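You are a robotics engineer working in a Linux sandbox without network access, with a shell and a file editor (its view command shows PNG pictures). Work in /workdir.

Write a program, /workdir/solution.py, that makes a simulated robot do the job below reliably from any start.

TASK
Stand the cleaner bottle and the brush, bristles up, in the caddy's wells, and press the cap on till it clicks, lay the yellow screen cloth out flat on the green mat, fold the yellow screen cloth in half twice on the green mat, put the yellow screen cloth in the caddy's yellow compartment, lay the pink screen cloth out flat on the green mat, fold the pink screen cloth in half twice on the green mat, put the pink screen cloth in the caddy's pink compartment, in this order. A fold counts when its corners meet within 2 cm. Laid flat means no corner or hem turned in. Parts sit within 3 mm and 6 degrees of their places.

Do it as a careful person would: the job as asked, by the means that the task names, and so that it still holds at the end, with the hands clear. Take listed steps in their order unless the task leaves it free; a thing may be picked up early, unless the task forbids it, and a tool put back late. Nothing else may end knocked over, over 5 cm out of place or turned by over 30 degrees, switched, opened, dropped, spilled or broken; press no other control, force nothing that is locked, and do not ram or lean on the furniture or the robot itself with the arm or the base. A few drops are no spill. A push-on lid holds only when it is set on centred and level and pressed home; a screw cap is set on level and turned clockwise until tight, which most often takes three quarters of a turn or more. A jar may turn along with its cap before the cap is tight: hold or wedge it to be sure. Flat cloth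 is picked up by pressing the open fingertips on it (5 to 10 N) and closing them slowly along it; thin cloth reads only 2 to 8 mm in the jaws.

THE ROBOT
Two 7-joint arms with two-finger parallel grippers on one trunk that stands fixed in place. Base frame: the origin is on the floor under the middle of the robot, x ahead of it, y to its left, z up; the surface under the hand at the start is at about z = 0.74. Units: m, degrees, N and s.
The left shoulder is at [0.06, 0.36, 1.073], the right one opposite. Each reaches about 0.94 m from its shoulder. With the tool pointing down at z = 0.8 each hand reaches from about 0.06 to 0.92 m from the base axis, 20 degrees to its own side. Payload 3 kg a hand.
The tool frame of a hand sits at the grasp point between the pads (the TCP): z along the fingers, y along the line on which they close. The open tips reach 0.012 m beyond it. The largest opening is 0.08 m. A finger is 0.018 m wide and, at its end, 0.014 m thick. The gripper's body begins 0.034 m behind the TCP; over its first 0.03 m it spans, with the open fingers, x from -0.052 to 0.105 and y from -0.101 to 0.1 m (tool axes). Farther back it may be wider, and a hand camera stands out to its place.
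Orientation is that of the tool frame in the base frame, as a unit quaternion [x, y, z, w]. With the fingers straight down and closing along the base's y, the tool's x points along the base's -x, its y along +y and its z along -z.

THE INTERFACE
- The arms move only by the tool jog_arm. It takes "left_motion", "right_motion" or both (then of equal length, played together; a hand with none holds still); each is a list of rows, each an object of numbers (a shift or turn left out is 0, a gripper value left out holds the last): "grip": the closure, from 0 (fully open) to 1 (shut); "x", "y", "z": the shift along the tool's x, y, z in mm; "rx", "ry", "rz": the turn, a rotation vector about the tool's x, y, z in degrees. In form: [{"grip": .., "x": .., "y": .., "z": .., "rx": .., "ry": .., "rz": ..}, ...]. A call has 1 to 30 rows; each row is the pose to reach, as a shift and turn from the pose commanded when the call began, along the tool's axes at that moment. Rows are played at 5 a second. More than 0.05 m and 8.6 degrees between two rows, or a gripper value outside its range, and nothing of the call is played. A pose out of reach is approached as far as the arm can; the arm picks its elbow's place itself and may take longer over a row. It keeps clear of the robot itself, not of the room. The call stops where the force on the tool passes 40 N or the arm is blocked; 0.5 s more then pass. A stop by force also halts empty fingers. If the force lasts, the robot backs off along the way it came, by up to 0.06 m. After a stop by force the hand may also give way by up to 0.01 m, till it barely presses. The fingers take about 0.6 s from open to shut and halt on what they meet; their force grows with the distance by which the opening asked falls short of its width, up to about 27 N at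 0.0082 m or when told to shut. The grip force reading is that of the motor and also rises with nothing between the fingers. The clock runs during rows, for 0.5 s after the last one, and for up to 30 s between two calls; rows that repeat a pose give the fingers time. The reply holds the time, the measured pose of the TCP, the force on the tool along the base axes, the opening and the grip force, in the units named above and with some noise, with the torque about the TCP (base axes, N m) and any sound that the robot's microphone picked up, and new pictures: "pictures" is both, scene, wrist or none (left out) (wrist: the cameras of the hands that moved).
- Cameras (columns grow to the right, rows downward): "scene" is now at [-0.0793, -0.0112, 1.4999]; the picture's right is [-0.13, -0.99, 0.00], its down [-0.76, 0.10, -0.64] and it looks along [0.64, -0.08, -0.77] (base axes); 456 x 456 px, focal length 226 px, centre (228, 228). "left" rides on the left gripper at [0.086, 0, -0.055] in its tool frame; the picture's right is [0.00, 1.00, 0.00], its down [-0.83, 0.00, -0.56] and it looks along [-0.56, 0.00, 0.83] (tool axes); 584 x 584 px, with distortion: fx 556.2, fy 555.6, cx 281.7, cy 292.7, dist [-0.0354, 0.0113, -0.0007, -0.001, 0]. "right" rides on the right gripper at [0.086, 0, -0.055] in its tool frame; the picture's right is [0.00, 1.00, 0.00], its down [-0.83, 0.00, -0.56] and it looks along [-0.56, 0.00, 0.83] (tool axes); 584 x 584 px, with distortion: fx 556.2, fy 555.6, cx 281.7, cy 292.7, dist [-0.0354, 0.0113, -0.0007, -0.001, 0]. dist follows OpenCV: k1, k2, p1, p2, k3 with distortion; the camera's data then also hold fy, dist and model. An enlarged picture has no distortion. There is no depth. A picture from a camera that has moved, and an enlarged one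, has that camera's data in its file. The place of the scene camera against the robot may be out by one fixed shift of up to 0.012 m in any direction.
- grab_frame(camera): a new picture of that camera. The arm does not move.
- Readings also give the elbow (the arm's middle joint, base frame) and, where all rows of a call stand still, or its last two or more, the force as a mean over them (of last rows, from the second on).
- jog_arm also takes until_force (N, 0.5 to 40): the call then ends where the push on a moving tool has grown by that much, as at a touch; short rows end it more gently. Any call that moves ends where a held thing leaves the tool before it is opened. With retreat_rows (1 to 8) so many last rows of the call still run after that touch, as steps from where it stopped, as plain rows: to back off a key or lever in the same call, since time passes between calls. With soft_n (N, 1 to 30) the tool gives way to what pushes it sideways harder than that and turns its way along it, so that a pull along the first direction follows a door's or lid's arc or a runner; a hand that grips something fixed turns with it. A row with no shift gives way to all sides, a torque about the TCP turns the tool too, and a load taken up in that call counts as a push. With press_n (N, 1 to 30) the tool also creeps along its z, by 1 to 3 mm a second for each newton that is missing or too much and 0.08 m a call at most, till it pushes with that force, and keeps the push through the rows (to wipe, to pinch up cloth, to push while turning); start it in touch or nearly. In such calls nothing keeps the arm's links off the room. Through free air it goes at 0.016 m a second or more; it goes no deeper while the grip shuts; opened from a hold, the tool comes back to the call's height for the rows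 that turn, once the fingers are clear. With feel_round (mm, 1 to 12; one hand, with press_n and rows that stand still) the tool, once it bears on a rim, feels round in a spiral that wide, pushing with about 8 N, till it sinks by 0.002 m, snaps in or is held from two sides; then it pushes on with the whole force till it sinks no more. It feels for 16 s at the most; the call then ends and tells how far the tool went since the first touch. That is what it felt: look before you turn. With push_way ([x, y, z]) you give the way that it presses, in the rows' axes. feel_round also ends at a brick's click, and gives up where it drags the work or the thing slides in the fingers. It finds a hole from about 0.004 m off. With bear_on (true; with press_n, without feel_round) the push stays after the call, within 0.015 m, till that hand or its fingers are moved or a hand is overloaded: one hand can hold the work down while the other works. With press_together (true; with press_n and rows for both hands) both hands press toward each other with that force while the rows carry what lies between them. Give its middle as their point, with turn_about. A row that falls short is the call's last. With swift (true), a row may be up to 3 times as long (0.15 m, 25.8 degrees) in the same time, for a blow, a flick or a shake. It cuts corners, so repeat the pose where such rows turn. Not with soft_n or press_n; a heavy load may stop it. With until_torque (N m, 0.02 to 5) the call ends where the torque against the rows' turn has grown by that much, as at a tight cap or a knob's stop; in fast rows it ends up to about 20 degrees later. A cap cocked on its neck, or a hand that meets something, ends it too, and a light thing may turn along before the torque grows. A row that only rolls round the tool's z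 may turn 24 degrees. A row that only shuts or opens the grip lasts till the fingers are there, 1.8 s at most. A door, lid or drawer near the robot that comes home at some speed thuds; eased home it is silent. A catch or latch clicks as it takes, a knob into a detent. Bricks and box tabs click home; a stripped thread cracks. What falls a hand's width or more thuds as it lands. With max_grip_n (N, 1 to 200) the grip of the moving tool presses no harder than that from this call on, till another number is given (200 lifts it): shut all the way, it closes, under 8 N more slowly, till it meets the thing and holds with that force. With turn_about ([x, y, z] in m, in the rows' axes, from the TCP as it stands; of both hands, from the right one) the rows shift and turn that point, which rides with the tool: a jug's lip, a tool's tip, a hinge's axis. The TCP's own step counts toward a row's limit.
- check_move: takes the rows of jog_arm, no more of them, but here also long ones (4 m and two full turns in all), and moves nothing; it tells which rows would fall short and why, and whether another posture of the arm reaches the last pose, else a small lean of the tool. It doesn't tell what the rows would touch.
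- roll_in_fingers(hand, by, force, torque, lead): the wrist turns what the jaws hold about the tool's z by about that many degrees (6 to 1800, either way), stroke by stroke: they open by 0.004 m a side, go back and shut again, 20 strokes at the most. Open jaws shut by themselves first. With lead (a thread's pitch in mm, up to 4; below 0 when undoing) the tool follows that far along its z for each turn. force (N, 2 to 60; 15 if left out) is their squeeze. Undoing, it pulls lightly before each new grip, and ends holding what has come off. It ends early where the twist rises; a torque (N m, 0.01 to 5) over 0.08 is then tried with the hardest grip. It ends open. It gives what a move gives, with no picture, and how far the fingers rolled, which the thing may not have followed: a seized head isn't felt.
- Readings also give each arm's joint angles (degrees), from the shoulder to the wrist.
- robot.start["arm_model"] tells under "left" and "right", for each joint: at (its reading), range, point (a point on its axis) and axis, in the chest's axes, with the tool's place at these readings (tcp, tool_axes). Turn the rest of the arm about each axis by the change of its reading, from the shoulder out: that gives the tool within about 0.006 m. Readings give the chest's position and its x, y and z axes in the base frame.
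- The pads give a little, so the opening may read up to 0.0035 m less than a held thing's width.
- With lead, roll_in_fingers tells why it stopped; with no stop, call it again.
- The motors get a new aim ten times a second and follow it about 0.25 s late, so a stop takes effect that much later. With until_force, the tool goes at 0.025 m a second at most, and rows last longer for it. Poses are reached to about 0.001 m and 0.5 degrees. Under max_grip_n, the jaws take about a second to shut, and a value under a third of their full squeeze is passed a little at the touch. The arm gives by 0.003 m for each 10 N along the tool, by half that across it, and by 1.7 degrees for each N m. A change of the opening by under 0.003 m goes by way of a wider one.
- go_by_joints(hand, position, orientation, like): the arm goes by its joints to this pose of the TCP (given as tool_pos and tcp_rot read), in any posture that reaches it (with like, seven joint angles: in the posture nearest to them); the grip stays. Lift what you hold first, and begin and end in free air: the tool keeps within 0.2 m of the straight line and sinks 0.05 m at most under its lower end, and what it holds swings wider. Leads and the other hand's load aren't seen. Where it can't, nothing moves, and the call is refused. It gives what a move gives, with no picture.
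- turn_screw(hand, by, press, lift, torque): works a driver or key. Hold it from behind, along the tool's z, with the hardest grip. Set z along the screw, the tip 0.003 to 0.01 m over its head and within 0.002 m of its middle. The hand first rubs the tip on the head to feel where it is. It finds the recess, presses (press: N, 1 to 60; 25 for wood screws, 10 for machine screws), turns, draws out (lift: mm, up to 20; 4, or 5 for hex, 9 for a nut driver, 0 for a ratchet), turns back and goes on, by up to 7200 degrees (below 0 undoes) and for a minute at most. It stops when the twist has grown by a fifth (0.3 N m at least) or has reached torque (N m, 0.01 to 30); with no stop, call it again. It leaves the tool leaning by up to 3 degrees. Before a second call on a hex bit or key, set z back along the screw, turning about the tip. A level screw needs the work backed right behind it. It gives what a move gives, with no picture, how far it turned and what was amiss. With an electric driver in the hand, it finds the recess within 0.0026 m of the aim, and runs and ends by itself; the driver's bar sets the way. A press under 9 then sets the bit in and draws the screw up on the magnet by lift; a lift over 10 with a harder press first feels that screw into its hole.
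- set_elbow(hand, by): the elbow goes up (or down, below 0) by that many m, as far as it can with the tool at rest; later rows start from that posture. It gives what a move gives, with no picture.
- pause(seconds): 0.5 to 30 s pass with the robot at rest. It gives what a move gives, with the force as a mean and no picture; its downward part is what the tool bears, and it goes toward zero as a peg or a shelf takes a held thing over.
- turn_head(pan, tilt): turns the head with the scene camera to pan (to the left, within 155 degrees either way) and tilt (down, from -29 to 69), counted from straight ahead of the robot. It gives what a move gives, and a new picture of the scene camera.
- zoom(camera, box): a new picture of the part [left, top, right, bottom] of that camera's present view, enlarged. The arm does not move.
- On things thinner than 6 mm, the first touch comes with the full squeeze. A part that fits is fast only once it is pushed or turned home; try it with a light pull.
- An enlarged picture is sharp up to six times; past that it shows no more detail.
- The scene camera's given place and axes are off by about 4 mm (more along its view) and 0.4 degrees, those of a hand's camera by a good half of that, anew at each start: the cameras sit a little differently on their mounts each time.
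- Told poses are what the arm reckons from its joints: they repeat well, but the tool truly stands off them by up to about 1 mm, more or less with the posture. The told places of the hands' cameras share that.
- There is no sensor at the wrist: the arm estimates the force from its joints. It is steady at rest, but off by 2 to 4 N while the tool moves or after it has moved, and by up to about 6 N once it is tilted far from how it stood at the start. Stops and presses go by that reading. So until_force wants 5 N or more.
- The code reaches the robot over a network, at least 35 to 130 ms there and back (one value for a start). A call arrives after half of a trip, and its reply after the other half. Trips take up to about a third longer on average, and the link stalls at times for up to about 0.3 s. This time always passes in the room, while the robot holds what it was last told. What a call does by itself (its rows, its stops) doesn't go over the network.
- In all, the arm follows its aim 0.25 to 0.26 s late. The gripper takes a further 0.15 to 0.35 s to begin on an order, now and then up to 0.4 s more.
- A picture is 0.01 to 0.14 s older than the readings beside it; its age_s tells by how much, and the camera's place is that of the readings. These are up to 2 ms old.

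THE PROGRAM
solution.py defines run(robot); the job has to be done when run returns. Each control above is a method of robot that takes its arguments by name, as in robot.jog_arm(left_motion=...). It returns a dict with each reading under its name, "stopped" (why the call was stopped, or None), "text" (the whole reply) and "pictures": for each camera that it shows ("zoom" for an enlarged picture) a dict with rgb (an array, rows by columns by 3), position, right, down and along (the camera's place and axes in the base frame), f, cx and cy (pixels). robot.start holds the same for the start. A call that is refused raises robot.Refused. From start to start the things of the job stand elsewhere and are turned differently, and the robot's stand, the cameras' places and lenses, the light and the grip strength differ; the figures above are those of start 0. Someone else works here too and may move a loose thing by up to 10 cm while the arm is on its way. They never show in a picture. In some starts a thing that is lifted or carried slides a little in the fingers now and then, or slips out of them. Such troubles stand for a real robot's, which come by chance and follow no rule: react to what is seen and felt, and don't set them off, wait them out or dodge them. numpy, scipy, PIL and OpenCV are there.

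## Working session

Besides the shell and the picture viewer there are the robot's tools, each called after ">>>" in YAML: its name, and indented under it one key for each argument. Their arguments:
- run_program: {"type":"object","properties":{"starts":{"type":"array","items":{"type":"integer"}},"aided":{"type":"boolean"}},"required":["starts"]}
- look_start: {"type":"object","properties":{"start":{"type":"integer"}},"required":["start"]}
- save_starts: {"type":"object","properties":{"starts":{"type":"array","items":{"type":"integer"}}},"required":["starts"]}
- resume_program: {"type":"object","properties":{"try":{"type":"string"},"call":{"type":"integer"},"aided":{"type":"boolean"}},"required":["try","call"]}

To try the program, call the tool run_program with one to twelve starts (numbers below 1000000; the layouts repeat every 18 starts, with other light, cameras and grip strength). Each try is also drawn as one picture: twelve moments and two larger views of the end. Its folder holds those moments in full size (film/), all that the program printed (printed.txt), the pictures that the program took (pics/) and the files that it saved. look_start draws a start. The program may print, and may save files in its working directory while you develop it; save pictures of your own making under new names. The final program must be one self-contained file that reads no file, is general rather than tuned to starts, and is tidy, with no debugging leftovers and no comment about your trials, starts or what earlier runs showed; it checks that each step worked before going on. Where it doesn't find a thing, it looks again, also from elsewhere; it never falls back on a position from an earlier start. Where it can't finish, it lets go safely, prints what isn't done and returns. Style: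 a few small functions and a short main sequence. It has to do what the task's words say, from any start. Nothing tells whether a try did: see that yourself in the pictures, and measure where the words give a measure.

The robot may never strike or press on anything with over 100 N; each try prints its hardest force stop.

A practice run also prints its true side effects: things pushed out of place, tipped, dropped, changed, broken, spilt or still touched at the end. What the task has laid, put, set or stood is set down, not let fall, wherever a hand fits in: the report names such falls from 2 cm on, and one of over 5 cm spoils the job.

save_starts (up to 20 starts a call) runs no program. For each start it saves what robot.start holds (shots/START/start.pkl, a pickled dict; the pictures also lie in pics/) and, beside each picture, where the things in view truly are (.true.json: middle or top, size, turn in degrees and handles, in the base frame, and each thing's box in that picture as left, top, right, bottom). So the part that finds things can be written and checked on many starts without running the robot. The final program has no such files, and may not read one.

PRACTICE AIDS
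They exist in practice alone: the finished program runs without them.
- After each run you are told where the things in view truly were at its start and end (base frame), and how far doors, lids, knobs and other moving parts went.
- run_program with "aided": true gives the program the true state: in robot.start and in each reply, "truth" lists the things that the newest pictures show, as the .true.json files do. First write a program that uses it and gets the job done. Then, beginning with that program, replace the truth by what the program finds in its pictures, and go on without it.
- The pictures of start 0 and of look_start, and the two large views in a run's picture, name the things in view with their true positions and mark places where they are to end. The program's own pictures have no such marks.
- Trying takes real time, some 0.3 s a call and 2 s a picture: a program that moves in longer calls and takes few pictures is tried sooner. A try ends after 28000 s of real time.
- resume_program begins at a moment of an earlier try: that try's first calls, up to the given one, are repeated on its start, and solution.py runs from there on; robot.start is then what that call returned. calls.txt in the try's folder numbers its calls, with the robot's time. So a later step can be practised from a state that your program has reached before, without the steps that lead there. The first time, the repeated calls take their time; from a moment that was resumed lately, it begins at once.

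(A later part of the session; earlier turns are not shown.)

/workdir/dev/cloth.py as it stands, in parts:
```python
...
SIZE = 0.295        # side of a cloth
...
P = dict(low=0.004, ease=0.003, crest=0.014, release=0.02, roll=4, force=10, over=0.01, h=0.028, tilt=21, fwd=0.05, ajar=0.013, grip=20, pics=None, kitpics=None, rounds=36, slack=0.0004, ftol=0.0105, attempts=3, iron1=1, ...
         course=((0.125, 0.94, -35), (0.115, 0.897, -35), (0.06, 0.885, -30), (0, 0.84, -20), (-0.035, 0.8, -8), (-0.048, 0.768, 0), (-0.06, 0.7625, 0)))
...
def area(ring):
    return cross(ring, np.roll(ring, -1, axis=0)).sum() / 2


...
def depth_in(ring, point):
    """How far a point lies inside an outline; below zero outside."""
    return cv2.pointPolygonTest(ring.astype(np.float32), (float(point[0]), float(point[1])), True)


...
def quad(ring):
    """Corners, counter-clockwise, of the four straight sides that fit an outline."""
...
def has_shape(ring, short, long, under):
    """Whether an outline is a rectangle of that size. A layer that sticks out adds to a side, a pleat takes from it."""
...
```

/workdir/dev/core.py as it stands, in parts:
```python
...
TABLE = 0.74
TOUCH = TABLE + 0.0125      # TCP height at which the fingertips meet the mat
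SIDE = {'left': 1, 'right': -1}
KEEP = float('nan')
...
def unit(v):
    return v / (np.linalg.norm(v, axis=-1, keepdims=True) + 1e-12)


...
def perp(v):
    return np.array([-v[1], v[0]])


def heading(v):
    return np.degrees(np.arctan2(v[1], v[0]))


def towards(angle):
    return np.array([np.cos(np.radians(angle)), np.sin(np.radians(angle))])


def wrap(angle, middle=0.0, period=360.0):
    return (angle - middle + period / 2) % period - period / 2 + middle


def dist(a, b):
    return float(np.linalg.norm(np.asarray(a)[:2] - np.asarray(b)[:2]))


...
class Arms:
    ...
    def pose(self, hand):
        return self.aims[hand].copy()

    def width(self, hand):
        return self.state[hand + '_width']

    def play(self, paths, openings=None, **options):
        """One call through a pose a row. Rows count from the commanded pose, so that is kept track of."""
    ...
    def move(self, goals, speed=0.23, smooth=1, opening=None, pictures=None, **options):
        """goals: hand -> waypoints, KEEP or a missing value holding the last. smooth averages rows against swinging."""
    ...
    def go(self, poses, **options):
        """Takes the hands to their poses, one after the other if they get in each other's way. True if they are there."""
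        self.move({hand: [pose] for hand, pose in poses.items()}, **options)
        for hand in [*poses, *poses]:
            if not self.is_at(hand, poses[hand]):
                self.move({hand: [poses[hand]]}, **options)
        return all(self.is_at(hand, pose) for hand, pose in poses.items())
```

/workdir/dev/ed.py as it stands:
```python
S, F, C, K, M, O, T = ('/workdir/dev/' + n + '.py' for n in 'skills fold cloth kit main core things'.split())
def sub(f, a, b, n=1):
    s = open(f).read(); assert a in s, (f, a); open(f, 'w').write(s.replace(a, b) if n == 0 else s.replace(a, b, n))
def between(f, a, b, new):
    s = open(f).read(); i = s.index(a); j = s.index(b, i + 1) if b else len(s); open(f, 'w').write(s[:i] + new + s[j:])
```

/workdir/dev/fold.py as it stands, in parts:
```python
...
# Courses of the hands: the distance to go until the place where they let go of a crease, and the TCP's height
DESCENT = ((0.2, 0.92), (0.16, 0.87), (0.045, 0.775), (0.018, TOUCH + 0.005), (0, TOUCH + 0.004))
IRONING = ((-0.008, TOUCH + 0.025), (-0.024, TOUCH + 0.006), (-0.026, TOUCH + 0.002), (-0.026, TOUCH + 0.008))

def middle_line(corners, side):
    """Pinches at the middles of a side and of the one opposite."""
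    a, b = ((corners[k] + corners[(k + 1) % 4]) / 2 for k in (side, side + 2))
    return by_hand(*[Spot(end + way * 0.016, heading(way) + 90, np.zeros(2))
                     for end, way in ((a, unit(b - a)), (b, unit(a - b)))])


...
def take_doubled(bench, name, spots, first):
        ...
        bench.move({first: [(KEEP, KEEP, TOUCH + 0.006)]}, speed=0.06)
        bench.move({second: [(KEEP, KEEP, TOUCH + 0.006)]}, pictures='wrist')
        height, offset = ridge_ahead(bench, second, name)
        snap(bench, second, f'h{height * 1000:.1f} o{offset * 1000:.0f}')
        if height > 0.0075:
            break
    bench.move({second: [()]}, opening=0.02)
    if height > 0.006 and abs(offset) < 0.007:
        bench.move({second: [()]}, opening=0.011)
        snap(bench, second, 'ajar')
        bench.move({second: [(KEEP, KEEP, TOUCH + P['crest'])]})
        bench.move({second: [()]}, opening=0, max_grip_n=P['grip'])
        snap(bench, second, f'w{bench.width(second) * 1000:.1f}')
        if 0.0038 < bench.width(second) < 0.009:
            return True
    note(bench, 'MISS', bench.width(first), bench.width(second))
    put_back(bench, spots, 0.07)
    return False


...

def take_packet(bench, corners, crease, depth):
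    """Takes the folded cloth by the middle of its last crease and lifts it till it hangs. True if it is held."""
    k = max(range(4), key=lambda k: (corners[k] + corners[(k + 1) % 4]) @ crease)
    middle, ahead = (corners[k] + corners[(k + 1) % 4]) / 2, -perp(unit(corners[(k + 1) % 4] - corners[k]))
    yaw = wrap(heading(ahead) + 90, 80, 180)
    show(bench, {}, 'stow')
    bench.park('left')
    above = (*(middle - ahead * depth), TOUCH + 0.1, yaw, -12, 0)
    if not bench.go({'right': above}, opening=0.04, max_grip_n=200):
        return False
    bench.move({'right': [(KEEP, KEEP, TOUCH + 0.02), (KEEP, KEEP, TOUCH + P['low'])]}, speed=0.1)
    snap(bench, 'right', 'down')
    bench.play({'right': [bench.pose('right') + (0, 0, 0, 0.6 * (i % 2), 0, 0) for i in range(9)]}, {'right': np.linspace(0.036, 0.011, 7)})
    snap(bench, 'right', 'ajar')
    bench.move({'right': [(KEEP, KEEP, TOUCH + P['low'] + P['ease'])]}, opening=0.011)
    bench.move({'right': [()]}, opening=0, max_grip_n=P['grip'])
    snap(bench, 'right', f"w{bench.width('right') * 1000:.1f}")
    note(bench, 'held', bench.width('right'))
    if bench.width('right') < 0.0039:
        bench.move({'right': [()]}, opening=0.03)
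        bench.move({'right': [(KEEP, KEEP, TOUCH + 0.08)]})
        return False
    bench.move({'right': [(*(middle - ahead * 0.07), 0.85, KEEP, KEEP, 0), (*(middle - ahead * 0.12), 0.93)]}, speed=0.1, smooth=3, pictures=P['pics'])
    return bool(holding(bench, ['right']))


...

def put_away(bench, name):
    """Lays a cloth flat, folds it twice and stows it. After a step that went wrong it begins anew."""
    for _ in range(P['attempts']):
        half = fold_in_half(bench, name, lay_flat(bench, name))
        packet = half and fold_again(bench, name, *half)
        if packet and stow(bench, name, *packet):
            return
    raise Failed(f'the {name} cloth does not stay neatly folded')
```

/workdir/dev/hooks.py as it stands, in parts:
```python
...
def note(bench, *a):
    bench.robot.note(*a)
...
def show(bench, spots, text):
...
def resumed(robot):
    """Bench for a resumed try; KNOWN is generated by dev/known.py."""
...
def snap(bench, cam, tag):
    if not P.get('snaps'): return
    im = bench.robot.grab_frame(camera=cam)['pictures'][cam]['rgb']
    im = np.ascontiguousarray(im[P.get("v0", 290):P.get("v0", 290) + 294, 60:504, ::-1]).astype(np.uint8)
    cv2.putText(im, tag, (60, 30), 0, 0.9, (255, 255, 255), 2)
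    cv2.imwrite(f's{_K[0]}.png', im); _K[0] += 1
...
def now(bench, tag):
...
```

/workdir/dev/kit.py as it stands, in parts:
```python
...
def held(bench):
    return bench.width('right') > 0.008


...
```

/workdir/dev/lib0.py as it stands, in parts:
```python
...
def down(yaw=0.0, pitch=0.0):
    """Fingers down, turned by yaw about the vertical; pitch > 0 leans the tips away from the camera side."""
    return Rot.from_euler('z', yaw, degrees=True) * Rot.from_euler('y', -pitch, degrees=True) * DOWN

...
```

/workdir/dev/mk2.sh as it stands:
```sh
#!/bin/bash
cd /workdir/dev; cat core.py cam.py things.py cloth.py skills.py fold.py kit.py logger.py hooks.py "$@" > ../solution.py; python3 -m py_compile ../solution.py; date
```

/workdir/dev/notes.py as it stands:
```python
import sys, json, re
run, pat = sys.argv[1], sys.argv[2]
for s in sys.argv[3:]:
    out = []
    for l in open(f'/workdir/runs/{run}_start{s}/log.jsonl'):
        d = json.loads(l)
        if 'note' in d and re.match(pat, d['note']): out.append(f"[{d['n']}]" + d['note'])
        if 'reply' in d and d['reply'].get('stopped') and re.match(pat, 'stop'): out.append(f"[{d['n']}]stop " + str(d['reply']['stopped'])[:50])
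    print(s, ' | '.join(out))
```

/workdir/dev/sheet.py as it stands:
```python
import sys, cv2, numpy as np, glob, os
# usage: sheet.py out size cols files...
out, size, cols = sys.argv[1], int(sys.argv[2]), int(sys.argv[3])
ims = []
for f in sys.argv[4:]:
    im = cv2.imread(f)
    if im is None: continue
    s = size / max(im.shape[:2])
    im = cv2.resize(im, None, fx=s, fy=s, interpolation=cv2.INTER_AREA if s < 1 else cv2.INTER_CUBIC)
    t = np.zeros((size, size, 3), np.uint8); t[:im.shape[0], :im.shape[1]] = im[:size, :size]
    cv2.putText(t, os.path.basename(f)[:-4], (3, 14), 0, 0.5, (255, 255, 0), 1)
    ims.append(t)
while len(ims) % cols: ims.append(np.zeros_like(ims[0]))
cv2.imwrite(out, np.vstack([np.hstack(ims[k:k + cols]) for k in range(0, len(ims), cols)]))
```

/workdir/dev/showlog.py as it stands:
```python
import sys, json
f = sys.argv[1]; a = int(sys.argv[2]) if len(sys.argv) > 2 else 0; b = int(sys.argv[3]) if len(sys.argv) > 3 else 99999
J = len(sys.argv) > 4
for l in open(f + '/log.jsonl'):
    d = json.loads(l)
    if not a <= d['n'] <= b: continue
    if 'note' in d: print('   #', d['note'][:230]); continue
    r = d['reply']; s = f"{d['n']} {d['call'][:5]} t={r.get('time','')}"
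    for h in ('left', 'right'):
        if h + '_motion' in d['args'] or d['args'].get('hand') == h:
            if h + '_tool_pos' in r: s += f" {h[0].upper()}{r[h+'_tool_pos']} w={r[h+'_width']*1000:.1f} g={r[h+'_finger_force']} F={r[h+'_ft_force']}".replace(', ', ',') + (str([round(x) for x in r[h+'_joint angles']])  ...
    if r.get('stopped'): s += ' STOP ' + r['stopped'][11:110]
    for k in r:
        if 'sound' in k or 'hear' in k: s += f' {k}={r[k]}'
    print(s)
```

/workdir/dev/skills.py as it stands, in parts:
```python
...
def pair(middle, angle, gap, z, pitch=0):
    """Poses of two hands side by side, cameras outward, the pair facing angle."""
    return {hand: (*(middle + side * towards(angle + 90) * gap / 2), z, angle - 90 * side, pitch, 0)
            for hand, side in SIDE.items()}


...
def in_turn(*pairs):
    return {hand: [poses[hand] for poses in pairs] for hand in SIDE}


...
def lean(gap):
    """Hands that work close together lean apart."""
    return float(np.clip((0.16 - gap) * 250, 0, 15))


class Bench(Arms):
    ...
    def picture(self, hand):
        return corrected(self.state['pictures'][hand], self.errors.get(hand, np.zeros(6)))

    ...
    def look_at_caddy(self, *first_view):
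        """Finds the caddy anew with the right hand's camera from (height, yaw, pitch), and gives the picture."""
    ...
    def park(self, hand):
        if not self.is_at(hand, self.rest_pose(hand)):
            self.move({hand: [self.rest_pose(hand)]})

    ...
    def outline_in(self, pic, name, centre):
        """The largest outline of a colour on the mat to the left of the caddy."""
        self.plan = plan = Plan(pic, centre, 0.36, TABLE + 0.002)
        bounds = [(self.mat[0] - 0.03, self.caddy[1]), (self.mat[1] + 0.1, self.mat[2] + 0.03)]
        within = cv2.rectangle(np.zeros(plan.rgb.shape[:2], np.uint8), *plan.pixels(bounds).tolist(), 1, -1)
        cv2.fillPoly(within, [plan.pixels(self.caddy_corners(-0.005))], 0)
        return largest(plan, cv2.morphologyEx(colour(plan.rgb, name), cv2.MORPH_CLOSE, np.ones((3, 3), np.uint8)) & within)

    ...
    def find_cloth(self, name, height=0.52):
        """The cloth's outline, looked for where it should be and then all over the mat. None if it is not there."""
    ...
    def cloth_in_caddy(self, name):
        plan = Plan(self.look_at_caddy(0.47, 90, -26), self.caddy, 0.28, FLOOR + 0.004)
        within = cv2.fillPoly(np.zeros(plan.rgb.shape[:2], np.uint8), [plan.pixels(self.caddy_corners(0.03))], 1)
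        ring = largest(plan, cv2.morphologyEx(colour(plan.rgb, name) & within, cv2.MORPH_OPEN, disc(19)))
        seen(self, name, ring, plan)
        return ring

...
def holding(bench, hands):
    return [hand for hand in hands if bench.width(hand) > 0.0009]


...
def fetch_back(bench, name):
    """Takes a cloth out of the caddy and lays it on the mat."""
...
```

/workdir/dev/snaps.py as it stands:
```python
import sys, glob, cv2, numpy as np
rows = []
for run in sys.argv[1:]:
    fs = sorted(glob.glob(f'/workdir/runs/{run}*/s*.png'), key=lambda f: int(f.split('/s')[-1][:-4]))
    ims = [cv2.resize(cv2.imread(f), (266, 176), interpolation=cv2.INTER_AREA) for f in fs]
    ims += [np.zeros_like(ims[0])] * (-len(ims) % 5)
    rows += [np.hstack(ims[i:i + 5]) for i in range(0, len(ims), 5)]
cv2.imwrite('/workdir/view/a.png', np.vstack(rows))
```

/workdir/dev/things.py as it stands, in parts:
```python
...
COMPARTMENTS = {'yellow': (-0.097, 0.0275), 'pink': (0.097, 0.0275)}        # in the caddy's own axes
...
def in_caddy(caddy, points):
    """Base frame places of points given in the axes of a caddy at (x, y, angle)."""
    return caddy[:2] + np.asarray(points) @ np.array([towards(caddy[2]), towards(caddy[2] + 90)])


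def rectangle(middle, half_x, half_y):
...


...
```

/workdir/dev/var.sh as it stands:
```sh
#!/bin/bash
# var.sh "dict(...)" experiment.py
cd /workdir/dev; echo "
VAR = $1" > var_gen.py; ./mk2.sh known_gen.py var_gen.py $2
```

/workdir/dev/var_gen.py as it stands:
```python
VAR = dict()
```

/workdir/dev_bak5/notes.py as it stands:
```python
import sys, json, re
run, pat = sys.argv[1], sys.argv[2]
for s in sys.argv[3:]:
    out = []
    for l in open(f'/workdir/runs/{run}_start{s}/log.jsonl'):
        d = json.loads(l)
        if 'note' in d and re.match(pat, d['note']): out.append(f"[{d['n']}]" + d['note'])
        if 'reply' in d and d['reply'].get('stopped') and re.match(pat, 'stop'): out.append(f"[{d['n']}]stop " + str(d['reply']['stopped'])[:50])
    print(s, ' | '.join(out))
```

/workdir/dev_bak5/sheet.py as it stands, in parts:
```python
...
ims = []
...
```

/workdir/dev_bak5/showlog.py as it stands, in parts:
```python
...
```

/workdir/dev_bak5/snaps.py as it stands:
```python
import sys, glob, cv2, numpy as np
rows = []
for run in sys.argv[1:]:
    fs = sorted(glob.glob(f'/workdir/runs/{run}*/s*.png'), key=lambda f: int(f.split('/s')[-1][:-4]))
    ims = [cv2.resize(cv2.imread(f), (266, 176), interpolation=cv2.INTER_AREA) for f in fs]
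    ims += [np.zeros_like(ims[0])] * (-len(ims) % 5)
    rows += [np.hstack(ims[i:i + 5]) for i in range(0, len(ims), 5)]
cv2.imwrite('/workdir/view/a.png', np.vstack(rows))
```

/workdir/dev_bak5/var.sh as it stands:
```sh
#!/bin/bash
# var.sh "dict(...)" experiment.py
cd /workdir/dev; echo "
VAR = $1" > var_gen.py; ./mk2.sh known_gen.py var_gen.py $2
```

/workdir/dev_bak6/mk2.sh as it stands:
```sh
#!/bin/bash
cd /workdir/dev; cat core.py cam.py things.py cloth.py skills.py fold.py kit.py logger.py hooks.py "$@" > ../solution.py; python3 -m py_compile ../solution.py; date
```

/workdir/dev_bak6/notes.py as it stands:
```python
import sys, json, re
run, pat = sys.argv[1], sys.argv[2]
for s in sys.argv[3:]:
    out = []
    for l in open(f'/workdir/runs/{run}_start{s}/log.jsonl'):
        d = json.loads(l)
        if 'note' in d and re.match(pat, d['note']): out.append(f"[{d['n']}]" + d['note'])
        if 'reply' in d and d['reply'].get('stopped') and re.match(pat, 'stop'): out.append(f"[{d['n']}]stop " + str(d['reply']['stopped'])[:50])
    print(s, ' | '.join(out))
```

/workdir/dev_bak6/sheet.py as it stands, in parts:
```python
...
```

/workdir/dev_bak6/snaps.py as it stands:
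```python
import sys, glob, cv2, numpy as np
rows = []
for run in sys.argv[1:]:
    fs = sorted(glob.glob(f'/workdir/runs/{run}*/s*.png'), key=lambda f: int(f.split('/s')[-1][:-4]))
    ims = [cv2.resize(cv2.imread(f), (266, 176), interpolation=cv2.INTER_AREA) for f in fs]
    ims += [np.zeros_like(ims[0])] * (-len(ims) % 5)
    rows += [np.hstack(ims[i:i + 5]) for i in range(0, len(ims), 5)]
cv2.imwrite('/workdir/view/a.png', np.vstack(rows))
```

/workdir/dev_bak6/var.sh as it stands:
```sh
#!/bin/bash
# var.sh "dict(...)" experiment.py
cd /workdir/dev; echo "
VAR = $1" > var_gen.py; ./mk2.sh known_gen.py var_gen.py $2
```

>>> resume_program:
  try: "runs/055_start3"
  call: 73
  aided: true

```text
start 3: the program ran to its end; ended at 204 s after 32 calls; force stops 0; side effects: kit yellow is still touched; picture: runs/062_start3/film.png
truly, at the start (base frame, m): cleaning caddy middle [0.591, -0.241, 0.758], turned -90.0 degrees; screen cleaner bottle middle [0.541, -0.241, 0.803], turned -90.0 degrees; dusting brush middle [0.641, -0.181, 0.791], turned -90.0 degrees; bottle cap middle [0.446, -0.176, 0.76], turned 90.0 degrees; yellow screen cloth middle [0.489, 0.358, 0.758], its own corners [[0.429, 0.288, 0.741], [0.477, 0.364, 0.741], [0.534, 0.458, 0.741], [0.571, 0.385, 0.753]], 21% lying open; green mat top [0.607, -0.075, 0.74], turned -90.0 degrees; caddy's yellow compartment top [0.494, -0.214, 0.744], turned -90.0 degrees; pink screen cloth middle [0.725, 0.354, 0.761], its own corners [[0.634, 0.305, 0.741], [0.67, 0.413, 0.742], [0.682, 0.453, 0.769], [0.799, 0.278, 0.767]], 27% lying open; caddy's pink compartment top [0.688, -0.214, 0.744], turned -90.0 degrees; orange t-shirt middle [0.57, -0.547, 0.793], its own corners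 (two of the hem, then the upper outer ends) [[0.691, -0.526, 0.795], [0.687, -0.591, 0.79], [0.6, -0.618, 0.791], [0.605, -0.475, 0.793]], the middle of its top edge [0.696, -0.547, 0.789], 28% lying open; folded orange t-shirt middle [0.58, -0.553, 0.771], turned -89.0 degrees; folded orange t-shirt middle [0.588, -0.548, 0.75], turned -91.0 degrees
truly, at the end (base frame, m): cleaning caddy middle [0.591, -0.241, 0.758], turned -90.0 degrees; screen cleaner bottle middle [0.541, -0.241, 0.803], turned -90.0 degrees; dusting brush middle [0.645, -0.179, 0.791], turned -107.0 degrees; bottle cap middle [0.446, -0.176, 0.76], turned 90.0 degrees; yellow screen cloth middle [0.583, -0.009, 0.825], its own corners [[0.589, 0.014, 0.741], [0.562, 0.035, 0.757], [0.572, 0.049, 0.793], [0.59, 0.014, 0.742]], 13% lying open; green mat top [0.607, -0.075, 0.74], turned -90.0 degrees; caddy's yellow compartment top [0.494, -0.214, 0.744], turned -90.0 degrees; caddy's pink compartment top [0.688, -0.214, 0.744], turned -90.0 degrees
```

```bash
cd /workdir; python3 dev/snaps.py 062; python3 dev/notes.py 062 'now|held|MISS|shape|over' 3 | sed 's/| /\n/g' | cut -c1-110
```

```text
3 [11]now shut 19 [[0,0,-1],[-10,5,-1],[6,0,1],[6,-5,-1]] top 0.769 [(0, 107, 0.0), (2, 5, 5.7)] 
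[15]now up 20 [[-1,0,0],[-11,5,0],[5,0,1],[6,-5,0]] top 0.76 [(1, 108, 0.0), (-2, 40, 19.8)] 
[22]now ironed 14 [[3,-3,0],[-7,2,-1],[-1,5,1],[5,-5,1]] top 0.762 [(1, 39, 0.0), (-2, 108, 19.8)] 
[30]now shut 18 [[6,2,0],[-4,6,-1],[-9,-6,3],[8,-2,0]] top 0.773 [(0, 108, 0.0), (2, 6, 2.3)] 
[32]now hang 65 [[11,-14,-17],[-16,7,-1],[-6,21,35],[12,-14,-16]] top 0.934 [(1, 108, 0.0), (-3, 178, 2.2)]
```

View /workdir/view/a.png

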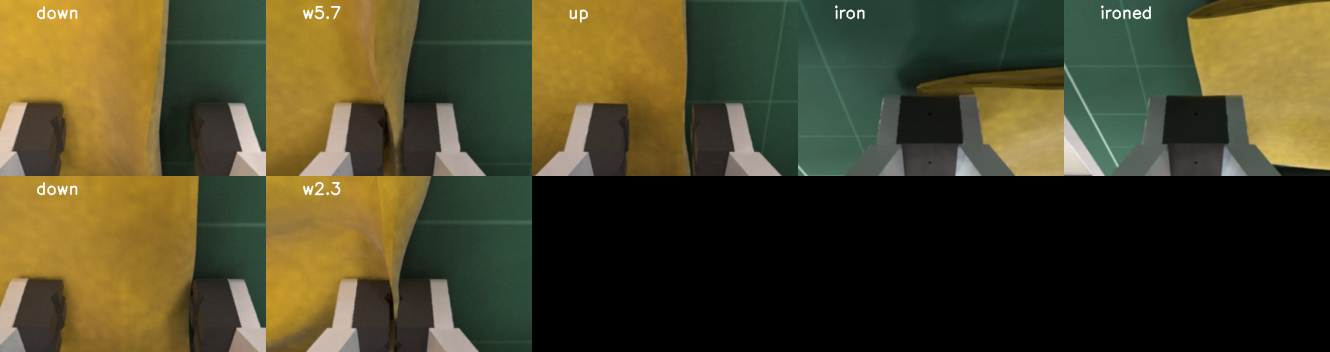

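```bash
cd /workdir; python3 - <<'EOF'
exec(open('/workdir/dev/ed.py').read())
sub(F, "DESCENT = ((0.2, 0.92), (0.16, 0.87), (0.045, 0.775), (0.018, TOUCH + 0.005), (0, TOUCH + 0.004))", "DESCENT = ((0.2, 0.92), (0.16, 0.87), (0.03, 0.78), (0, TOUCH + 0.01))")
sub(F, "\n\ndef middle_line", """
# The right hand's course over a wall of the caddy: how far beyond the wall, the TCP's height, the roll
OVER_WALL = ((0.029, 0.94, -35), (0.019, 0.902, -35), (-0.036, 0.885, -30), (-0.096, 0.84, -20), (-0.131, 0.8, -8),
             (-0.144, 0.77, 0), (-0.156, 0.764, 0))


def middle_line""")
sub(F, """        bench.move({second: [()]}, opening=0.011)
        snap(bench, second, 'ajar')
        bench.move({second: [(KEEP, KEEP, TOUCH + P['crest'])]})
""", "")
between(F, "def take_packet", "def put_away", '''def grip_crease(bench, at, yaw):
    """Closes the right hand's fingers on a standing crease without pressing. True if they have all four layers."""
    bench.park('left')
    if not bench.go({'right': (*at, TOUCH + 0.07, yaw, -12, 0)}, opening=0.04, max_grip_n=200):
        return False
    bench.move({'right': [(KEEP, KEEP, TOUCH + 0.02), (KEEP, KEEP, TOUCH + P['low'])]}, speed=0.1)
    snap(bench, 'right', 'down')
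    wobble = [bench.pose('right') + (0, 0, 0, 0.6 * (row % 2), 0, 0) for row in range(9)]
    bench.play({'right': wobble}, {'right': np.linspace(0.036, 0.011, 7)})
    bench.move({'right': [(KEEP, KEEP, TOUCH + P['low'] + P['ease'])]})
    bench.move({'right': [()]}, opening=0, max_grip_n=P['grip'])
    snap(bench, 'right', f"w{bench.width('right') * 1000:.1f}")
    note(bench, 'held', bench.width('right'))
    if bench.width('right') > 0.0043:
        return True
    bench.move({'right': [()]}, opening=0.03)
    bench.move({'right': [(KEEP, KEEP, TOUCH + 0.08)]})
    return False


def take_packet(bench, name, crease):
    """Takes the folded cloth by the middle of its last crease and lifts it till it hangs. True if it is held."""
    for depth in (0.008, 0.005, 0.011):
        ring = bench.find_cloth(name, 0.45)
        if not has_shape(ring, SIZE / 2, SIZE / 2, 0.012):
            break
        corners = quad(ring)
        a, b = max(zip(corners, np.roll(corners, -1, axis=0)), key=lambda side: sum(side) @ crease)
        middle, inward = (a + b) / 2, perp(unit(b - a))
        show(bench, {}, 'take')
        if grip_crease(bench, middle + inward * depth, wrap(heading(inward) + 90, 45)):
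            bench.move({'right': [(*(middle + inward * 0.07), 0.85), (*(middle + inward * 0.12), 0.94)]}, speed=0.1, smooth=3)
            return bool(holding(bench, ['right']))
    return False


def lay_over_wall(bench, wall, angle):
    """Draws the hanging packet over a wall of the caddy and lays it down. The rim strokes its layers together.

    wall: the place on the wall in the caddy's axes; angle: the way from where the packet is to lie to the wall.
    """
    wall, angle = in_caddy(bench.caddy, wall), bench.caddy[2] + angle
    course = [(*(wall + towards(angle) * beyond), z, angle + 90, -12, roll) for beyond, z, roll in OVER_WALL]
    bench.move({'right': course[:1]}, speed=0.12, smooth=4)
    now(bench, 'over')
    note(bench, 'over', bench.width('right'), round(dist(bench.pose('right'), course[0]), 3))
    bench.move({'right': course[1:]}, speed=0.08, smooth=3)
    snap(bench, 'right', 'laid'); now(bench, 'laid')
    bench.move({'right': [()]}, opening=0.02)
    bench.move({'right': [(KEEP, KEEP, 0.9)]})
    return wall - towards(angle) * 0.09


def stow(bench, name, crease):
    """Evens the packet out on the mat and puts it into its compartment. True if it is seen there, still folded."""
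    bench.look_at_caddy(0.47, 90, -26)
    if not take_packet(bench, name, crease):
        return False
    bench.places[name] = lay_over_wall(bench, (-0.085, 0.128), -90)
    if not take_packet(bench, name, towards(bench.caddy[2] + 90)):
        return False
    lay_over_wall(bench, np.add(COMPARTMENTS[name], (0.096, 0.005)), 0)
    ring = bench.cloth_in_caddy(name)
    show(bench, {}, 'stowed'); now(bench, 'stowed')
    walls = in_caddy(bench.caddy, rectangle(COMPARTMENTS[name], 0.104, 0.102))
    if ring is not None and 0.19 < area(ring) / SIZE ** 2 < 0.36 and all(depth_in(walls, point) > 0 for point in ring):
        return True
    fetch_back(bench, name)
    return False


''')
between(C, ",\n         course=", "\nSTEP", ")")
EOF
cat > dev/h15.py <<'EOF'

def run(robot):
    robot, bench, start, tag = resumed(robot); name = 'yellow'
    P.update(snaps=1); P.update(VAR); ahead = np.array([-1.0, 0])
    gap = dist(bench.pose('left'), bench.pose('right')); end = (bench.pose('left')[:2] + bench.pose('right')[:2]) / 2 + ahead * 0.2
    def at(back, z): return pair(end - ahead * back, 0, gap, z, lean(gap))
    bench.move(in_turn(*[at(*p) for p in DESCENT[1:]]), speed=0.1, smooth=4)
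    bench.move({h: [()] for h in SIDE}, opening=0.02)
    bench.move({h: [(KEEP, KEEP, TOUCH + 0.08)] for h in SIDE})
    bench.places[name] = end - ahead * 0.045
    print(stow(bench, name, ahead))
EOF
dev/var.sh "dict()" h15.py
```

```text
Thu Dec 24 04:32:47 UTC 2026
```

>>> resume_program:
  try: "runs/055_start3"
  call: 73
  aided: true

```text
start 3: the program ran to its end; ended at 238 s after 38 calls; force stops 0; side effects: none; picture: runs/063_start3/film.png
truly, at the start (base frame, m): cleaning caddy middle [0.591, -0.241, 0.758], turned -90.0 degrees; screen cleaner bottle middle [0.541, -0.241, 0.803], turned -90.0 degrees; dusting brush middle [0.641, -0.181, 0.791], turned -90.0 degrees; bottle cap middle [0.446, -0.176, 0.76], turned 90.0 degrees; yellow screen cloth middle [0.489, 0.358, 0.758], its own corners [[0.429, 0.288, 0.741], [0.477, 0.364, 0.741], [0.534, 0.458, 0.741], [0.571, 0.385, 0.753]], 21% lying open; green mat top [0.607, -0.075, 0.74], turned -90.0 degrees; caddy's yellow compartment top [0.494, -0.214, 0.744], turned -90.0 degrees; pink screen cloth middle [0.725, 0.354, 0.761], its own corners [[0.634, 0.305, 0.741], [0.67, 0.413, 0.742], [0.682, 0.453, 0.769], [0.799, 0.278, 0.767]], 27% lying open; caddy's pink compartment top [0.688, -0.214, 0.744], turned -90.0 degrees; orange t-shirt middle [0.57, -0.547, 0.793], its own corners (two of the hem, then the upper outer ends) [[0.691, -0.526, 0.795], [0.687, -0.591, 0.79], [0.6, -0.618, 0.791], [0.605, -0.475, 0.793]], the middle of its top edge [0.696, -0.547, 0.789], 28% lying open; folded orange t-shirt middle [0.58, -0.553, 0.771], turned -89.0 degrees; folded orange t-shirt middle [0.588, -0.548, 0.75], turned -91.0 degrees
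truly, at the end (base frame, m): cleaning caddy middle [0.591, -0.241, 0.758], turned -90.0 degrees; screen cleaner bottle middle [0.541, -0.241, 0.803], turned -90.0 degrees; dusting brush middle [0.645, -0.179, 0.791], turned -107.0 degrees; bottle cap middle [0.446, -0.176, 0.76], turned 90.0 degrees; yellow screen cloth middle [0.512, -0.002, 0.744], its own corners [[0.579, -0.077, 0.742], [0.58, -0.072, 0.741], [0.6, -0.045, 0.741], [0.567, -0.084, 0.744]], 29% lying open; green mat top [0.607, -0.075, 0.74], turned -90.0 degrees; caddy's yellow compartment top [0.494, -0.214, 0.744], turned -90.0 degrees; pink screen cloth middle [0.752, 0.434, 0.756], its own corners [[0.713, 0.381, 0.741], [0.729, 0.419, 0.741], [0.765, 0.501, 0.743], [0.765, 0.44, 0.798]], 17% lying open; caddy's pink compartment top [0.688, -0.214, 0.744], turned -90.0 degrees; orange t-shirt middle [0.57, -0.547, 0.793], its own corners (two of the hem, then the upper outer ends) [[0.691, -0.526, 0.795], [0.687, -0.591, 0.79], [0.6, -0.618, 0.791], [0.605, -0.475, 0.793]], the middle of its top edge [0.696, -0.547, 0.789], 28% lying open; folded orange t-shirt middle [0.58, -0.553, 0.771], turned -89.0 degrees; folded orange t-shirt middle [0.588, -0.548, 0.75], turned -91.0 degrees
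False
```

```bash
cd /workdir; python3 dev/snaps.py 063; python3 dev/notes.py 063 'now|held|MISS|shape|over' 3 | sed 's/| /\n/g' | cut -c1-110; python3 dev/sheet.py view/b.png 330 4 runs/063_start3/o*.jpg
```

```text
3 [8]shape 0 yellow 0.27 [5, 8, 10, 11, 19, 21] [151, 153, 153, 151] 4 
[16]held 0.0051 
[19]now over 43 [[4,1,-1],[5,24,0],[-3,-18,5],[-8,-8,-4]] top 0.948 [(2, 268, 80.0), (-2, 187, 4.9)] 
[19]over 0.0049 0.0 
[22]now laid 19 [[3,1,0],[4,7,-1],[1,-1,1],[-10,-6,1]] top 0.771 [(0, 268, 80.0), (-1, 12, 4.9)] 
[25]shape 1 yellow 0.27 [3, 6, 9, 12, 15, 19] [152, 159, 149, 149] 8 
[33]held 0.0042 
[38]shape 2 yellow 0.29 [5, 14, 18, 34, 38, 51] [149, 177, 165, 146] 29
```

View /workdir/view/a.png

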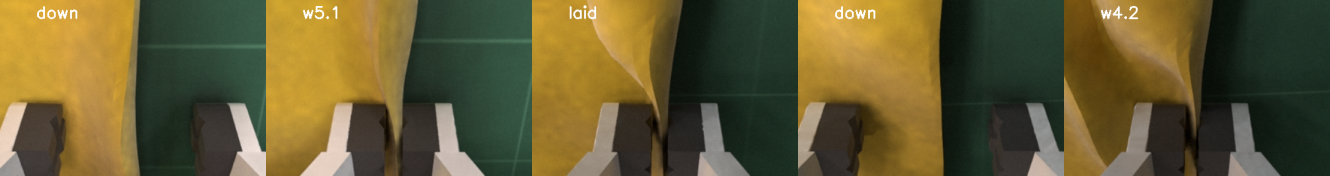

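```bash
cd /workdir
sed -n 97,100p runs/061_start3/calls.txt; python3 dev/showlog.py runs/061_start3 24 26 | cut -c1-150
cat > dev/h16.py <<'EOF'

def tips_pose(edge, inward, yaw, tips, pitch):
    x0, z0, x1, z1 = np.array(tips) / 1000
    tilt = np.arctan2(z1 - z0, x1 - x0)
    at = edge + inward * ((x0 + x1) / 2 - 0.0125 * np.sin(tilt))
    return np.array([*at, TABLE + (z0 + z1) / 2 + 0.0125 * np.cos(tilt) + 0.008 * np.sin(np.radians(abs(pitch))), yaw, pitch, -np.degrees(tilt)]), np.hypot(x1 - x0, z1 - z0)

def run(robot):
    robot, bench, start, tag = resumed(robot); name = 'yellow'
    P.update(snaps=1); crease = np.array([-1.0, 0]); V = dict(dict(pitch=-12, stow=0), **VAR); print(VAR)
    ring = bench.outline_in(bench.picture('left'), name, np.array([0.51, 0.0])); corners = quad(ring)
    a, b = max(zip(corners, np.roll(corners, -1, axis=0)), key=lambda side: sum(side) @ crease)
    middle, inward = (a + b) / 2, perp(unit(b - a)); yaw = wrap(heading(inward) + 90, 45)
    pose, width = tips_pose(middle, inward, yaw, V['course'][0][:4], V['pitch'])
    bench.park('left'); bench.go({'right': pose + (0, 0, 0.05, 0, 0, 0)}, opening=width, max_grip_n=200); bench.move({'right': [pose]}, speed=0.1)
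    for prev, nxt in zip(V['course'], V['course'][1:]):
        rows = [tips_pose(middle, inward, yaw, t, V['pitch']) for t in np.linspace(prev[:4], nxt[:4], nxt[4] + 1)[1:]]
        bench.play({'right': [r[0] + (0, 0, 0, 0.6 * (i % 2), 0, 0) for i, r in enumerate(rows + rows[-1:] * 2)]}, {'right': [r[1] for r in rows]})
        snap(bench, 'right', f"{nxt[:4]} {bench.state['right_ft_force'][2]:.0f}N".replace(', ', ','))
    bench.move({'right': [()]}, opening=0, max_grip_n=P['grip']); snap(bench, 'right', f"w{bench.width('right') * 1000:.1f}"); now(bench, 'shut')
    bench.move({'right': [(*(middle + inward * 0.07), 0.85, KEEP, KEEP, 0), (*(middle + inward * 0.12), 0.94)]}, speed=0.1, smooth=3); snap(bench, 'right', 'hang'); now(bench, 'hang')
    if V['stow']: lay_over_wall(bench, np.add(COMPARTMENTS[name], (0.096, 0.005)), 0)
EOF
dev/var.sh "dict(course=[(-6,20,58,23), (-6,0.5,58,3,5), (3,0.5,58,3,3), (6,6,58,3,3), (10,10,58,3,3), (15,9,58,3,2), (16,7,58,9,2), (17,6,28,7,8)])" h16.py
```

```text
97 188.1 s go_by_joints
98 190.2 s jog_arm
99 192.4 s jog_arm
100 194.5 s jog_arm
24 go_by t=188.1 R[0.5298,-0.273,1.0305] w=19.9 g=0.1 F=[-0.7,1.1,1.1]
25 jog_a t=190.2 L[0.4972,-0.0473,1.072] w=79.7 g=0.1 F=[1.1,0.5,0.4] R[0.5302,-0.2732,1.0297] w=79.7 g=0.0 F=[-0.2,0.1,-0.4]
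   # shape 0 yellow 0.27 [4, 9, 10, 11, 14, 15] [151, 147, 156, 157] 7
   # seen 0 yellow 0.27 a0.27 m7 [[0.583, 0.072, 0.741], [0.573, 0.077, 0.741], [0.58, 0.082, 0.742], [0.586, 0.069, 0.742]] [0.1509999930858612, 0.14
   # act 0 stow
26 jog_a t=192.4 L[0.531,0.2996,1.0297] w=79.7 g=0.1 F=[-0.9,-1.0,1.3]
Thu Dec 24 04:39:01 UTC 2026
```

>>> resume_program:
  try: "runs/061_start3"
  call: 98
  aided: true

```text
start 3: the program ran to its end; ended at 216 s after 23 calls; force stops 0; side effects: kit yellow is still touched; picture: runs/064_start3/film.png
truly, at the start (base frame, m): cleaning caddy middle [0.591, -0.241, 0.758], turned -90.0 degrees; screen cleaner bottle middle [0.541, -0.241, 0.803], turned -90.0 degrees; dusting brush middle [0.641, -0.181, 0.791], turned -90.0 degrees; bottle cap middle [0.446, -0.176, 0.76], turned 90.0 degrees; yellow screen cloth middle [0.489, 0.358, 0.758], its own corners [[0.429, 0.288, 0.741], [0.477, 0.364, 0.741], [0.534, 0.458, 0.741], [0.571, 0.385, 0.753]], 21% lying open; green mat top [0.607, -0.075, 0.74], turned -90.0 degrees; caddy's yellow compartment top [0.494, -0.214, 0.744], turned -90.0 degrees; pink screen cloth middle [0.725, 0.354, 0.761], its own corners [[0.634, 0.305, 0.741], [0.67, 0.413, 0.742], [0.682, 0.453, 0.769], [0.799, 0.278, 0.767]], 27% lying open; caddy's pink compartment top [0.688, -0.214, 0.744], turned -90.0 degrees; orange t-shirt middle [0.57, -0.547, 0.793], its own corners (two of the hem, then the upper outer ends) [[0.691, -0.526, 0.795], [0.687, -0.591, 0.79], [0.6, -0.618, 0.791], [0.605, -0.475, 0.793]], the middle of its top edge [0.696, -0.547, 0.789], 28% lying open; folded orange t-shirt middle [0.58, -0.553, 0.771], turned -89.0 degrees; folded orange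 t-shirt middle [0.588, -0.548, 0.75], turned -91.0 degrees
truly, at the end (base frame, m): cleaning caddy middle [0.591, -0.241, 0.758], turned -90.0 degrees; screen cleaner bottle middle [0.541, -0.241, 0.803], turned -90.0 degrees; dusting brush middle [0.645, -0.179, 0.791], turned -107.0 degrees; bottle cap middle [0.446, -0.176, 0.76], turned 90.0 degrees; yellow screen cloth middle [0.56, 0.005, 0.864], its own corners [[0.558, 0.066, 0.788], [0.556, 0.063, 0.791], [0.573, 0.067, 0.792], [0.57, 0.06, 0.787]], 7% lying open; green mat top [0.607, -0.075, 0.74], turned -90.0 degrees; caddy's yellow compartment top [0.494, -0.214, 0.744], turned -90.0 degrees; pink screen cloth middle [0.752, 0.434, 0.756], its own corners [[0.713, 0.381, 0.741], [0.729, 0.419, 0.741], [0.765, 0.501, 0.743], [0.765, 0.44, 0.798]], 17% lying open; caddy's pink compartment top [0.688, -0.214, 0.744], turned -90.0 degrees
{'course': [(-6, 20, 58, 23), (-6, 0.5, 58, 3, 5), (3, 0.5, 58, 3, 3), (6, 6, 58, 3, 3), (10, 10, 58, 3, 3), (15, 9, 58, 3, 2), (16, 7, 58, 9, 2), (17, 6, 28, 7, 8)]}
```

```bash
cd /workdir; python3 dev/snaps.py 064; python3 dev/notes.py 064 'now|held|MISS|shape|over' 3 | sed 's/| /\n/g' | cut -c1-110
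```

```text
3 [20]now shut 15 [[3,-3,-1],[-7,2,-1],[-1,7,0],[6,-6,0]] top 0.774 [(1, 278, 79.7), (2, 9, 5.3)] 
[23]now hang 16 [[-6,2,-2],[-8,0,1],[8,3,2],[6,-4,-3]] top 0.946 [(0, 278, 79.7), (0, 189, 5.2)]
```

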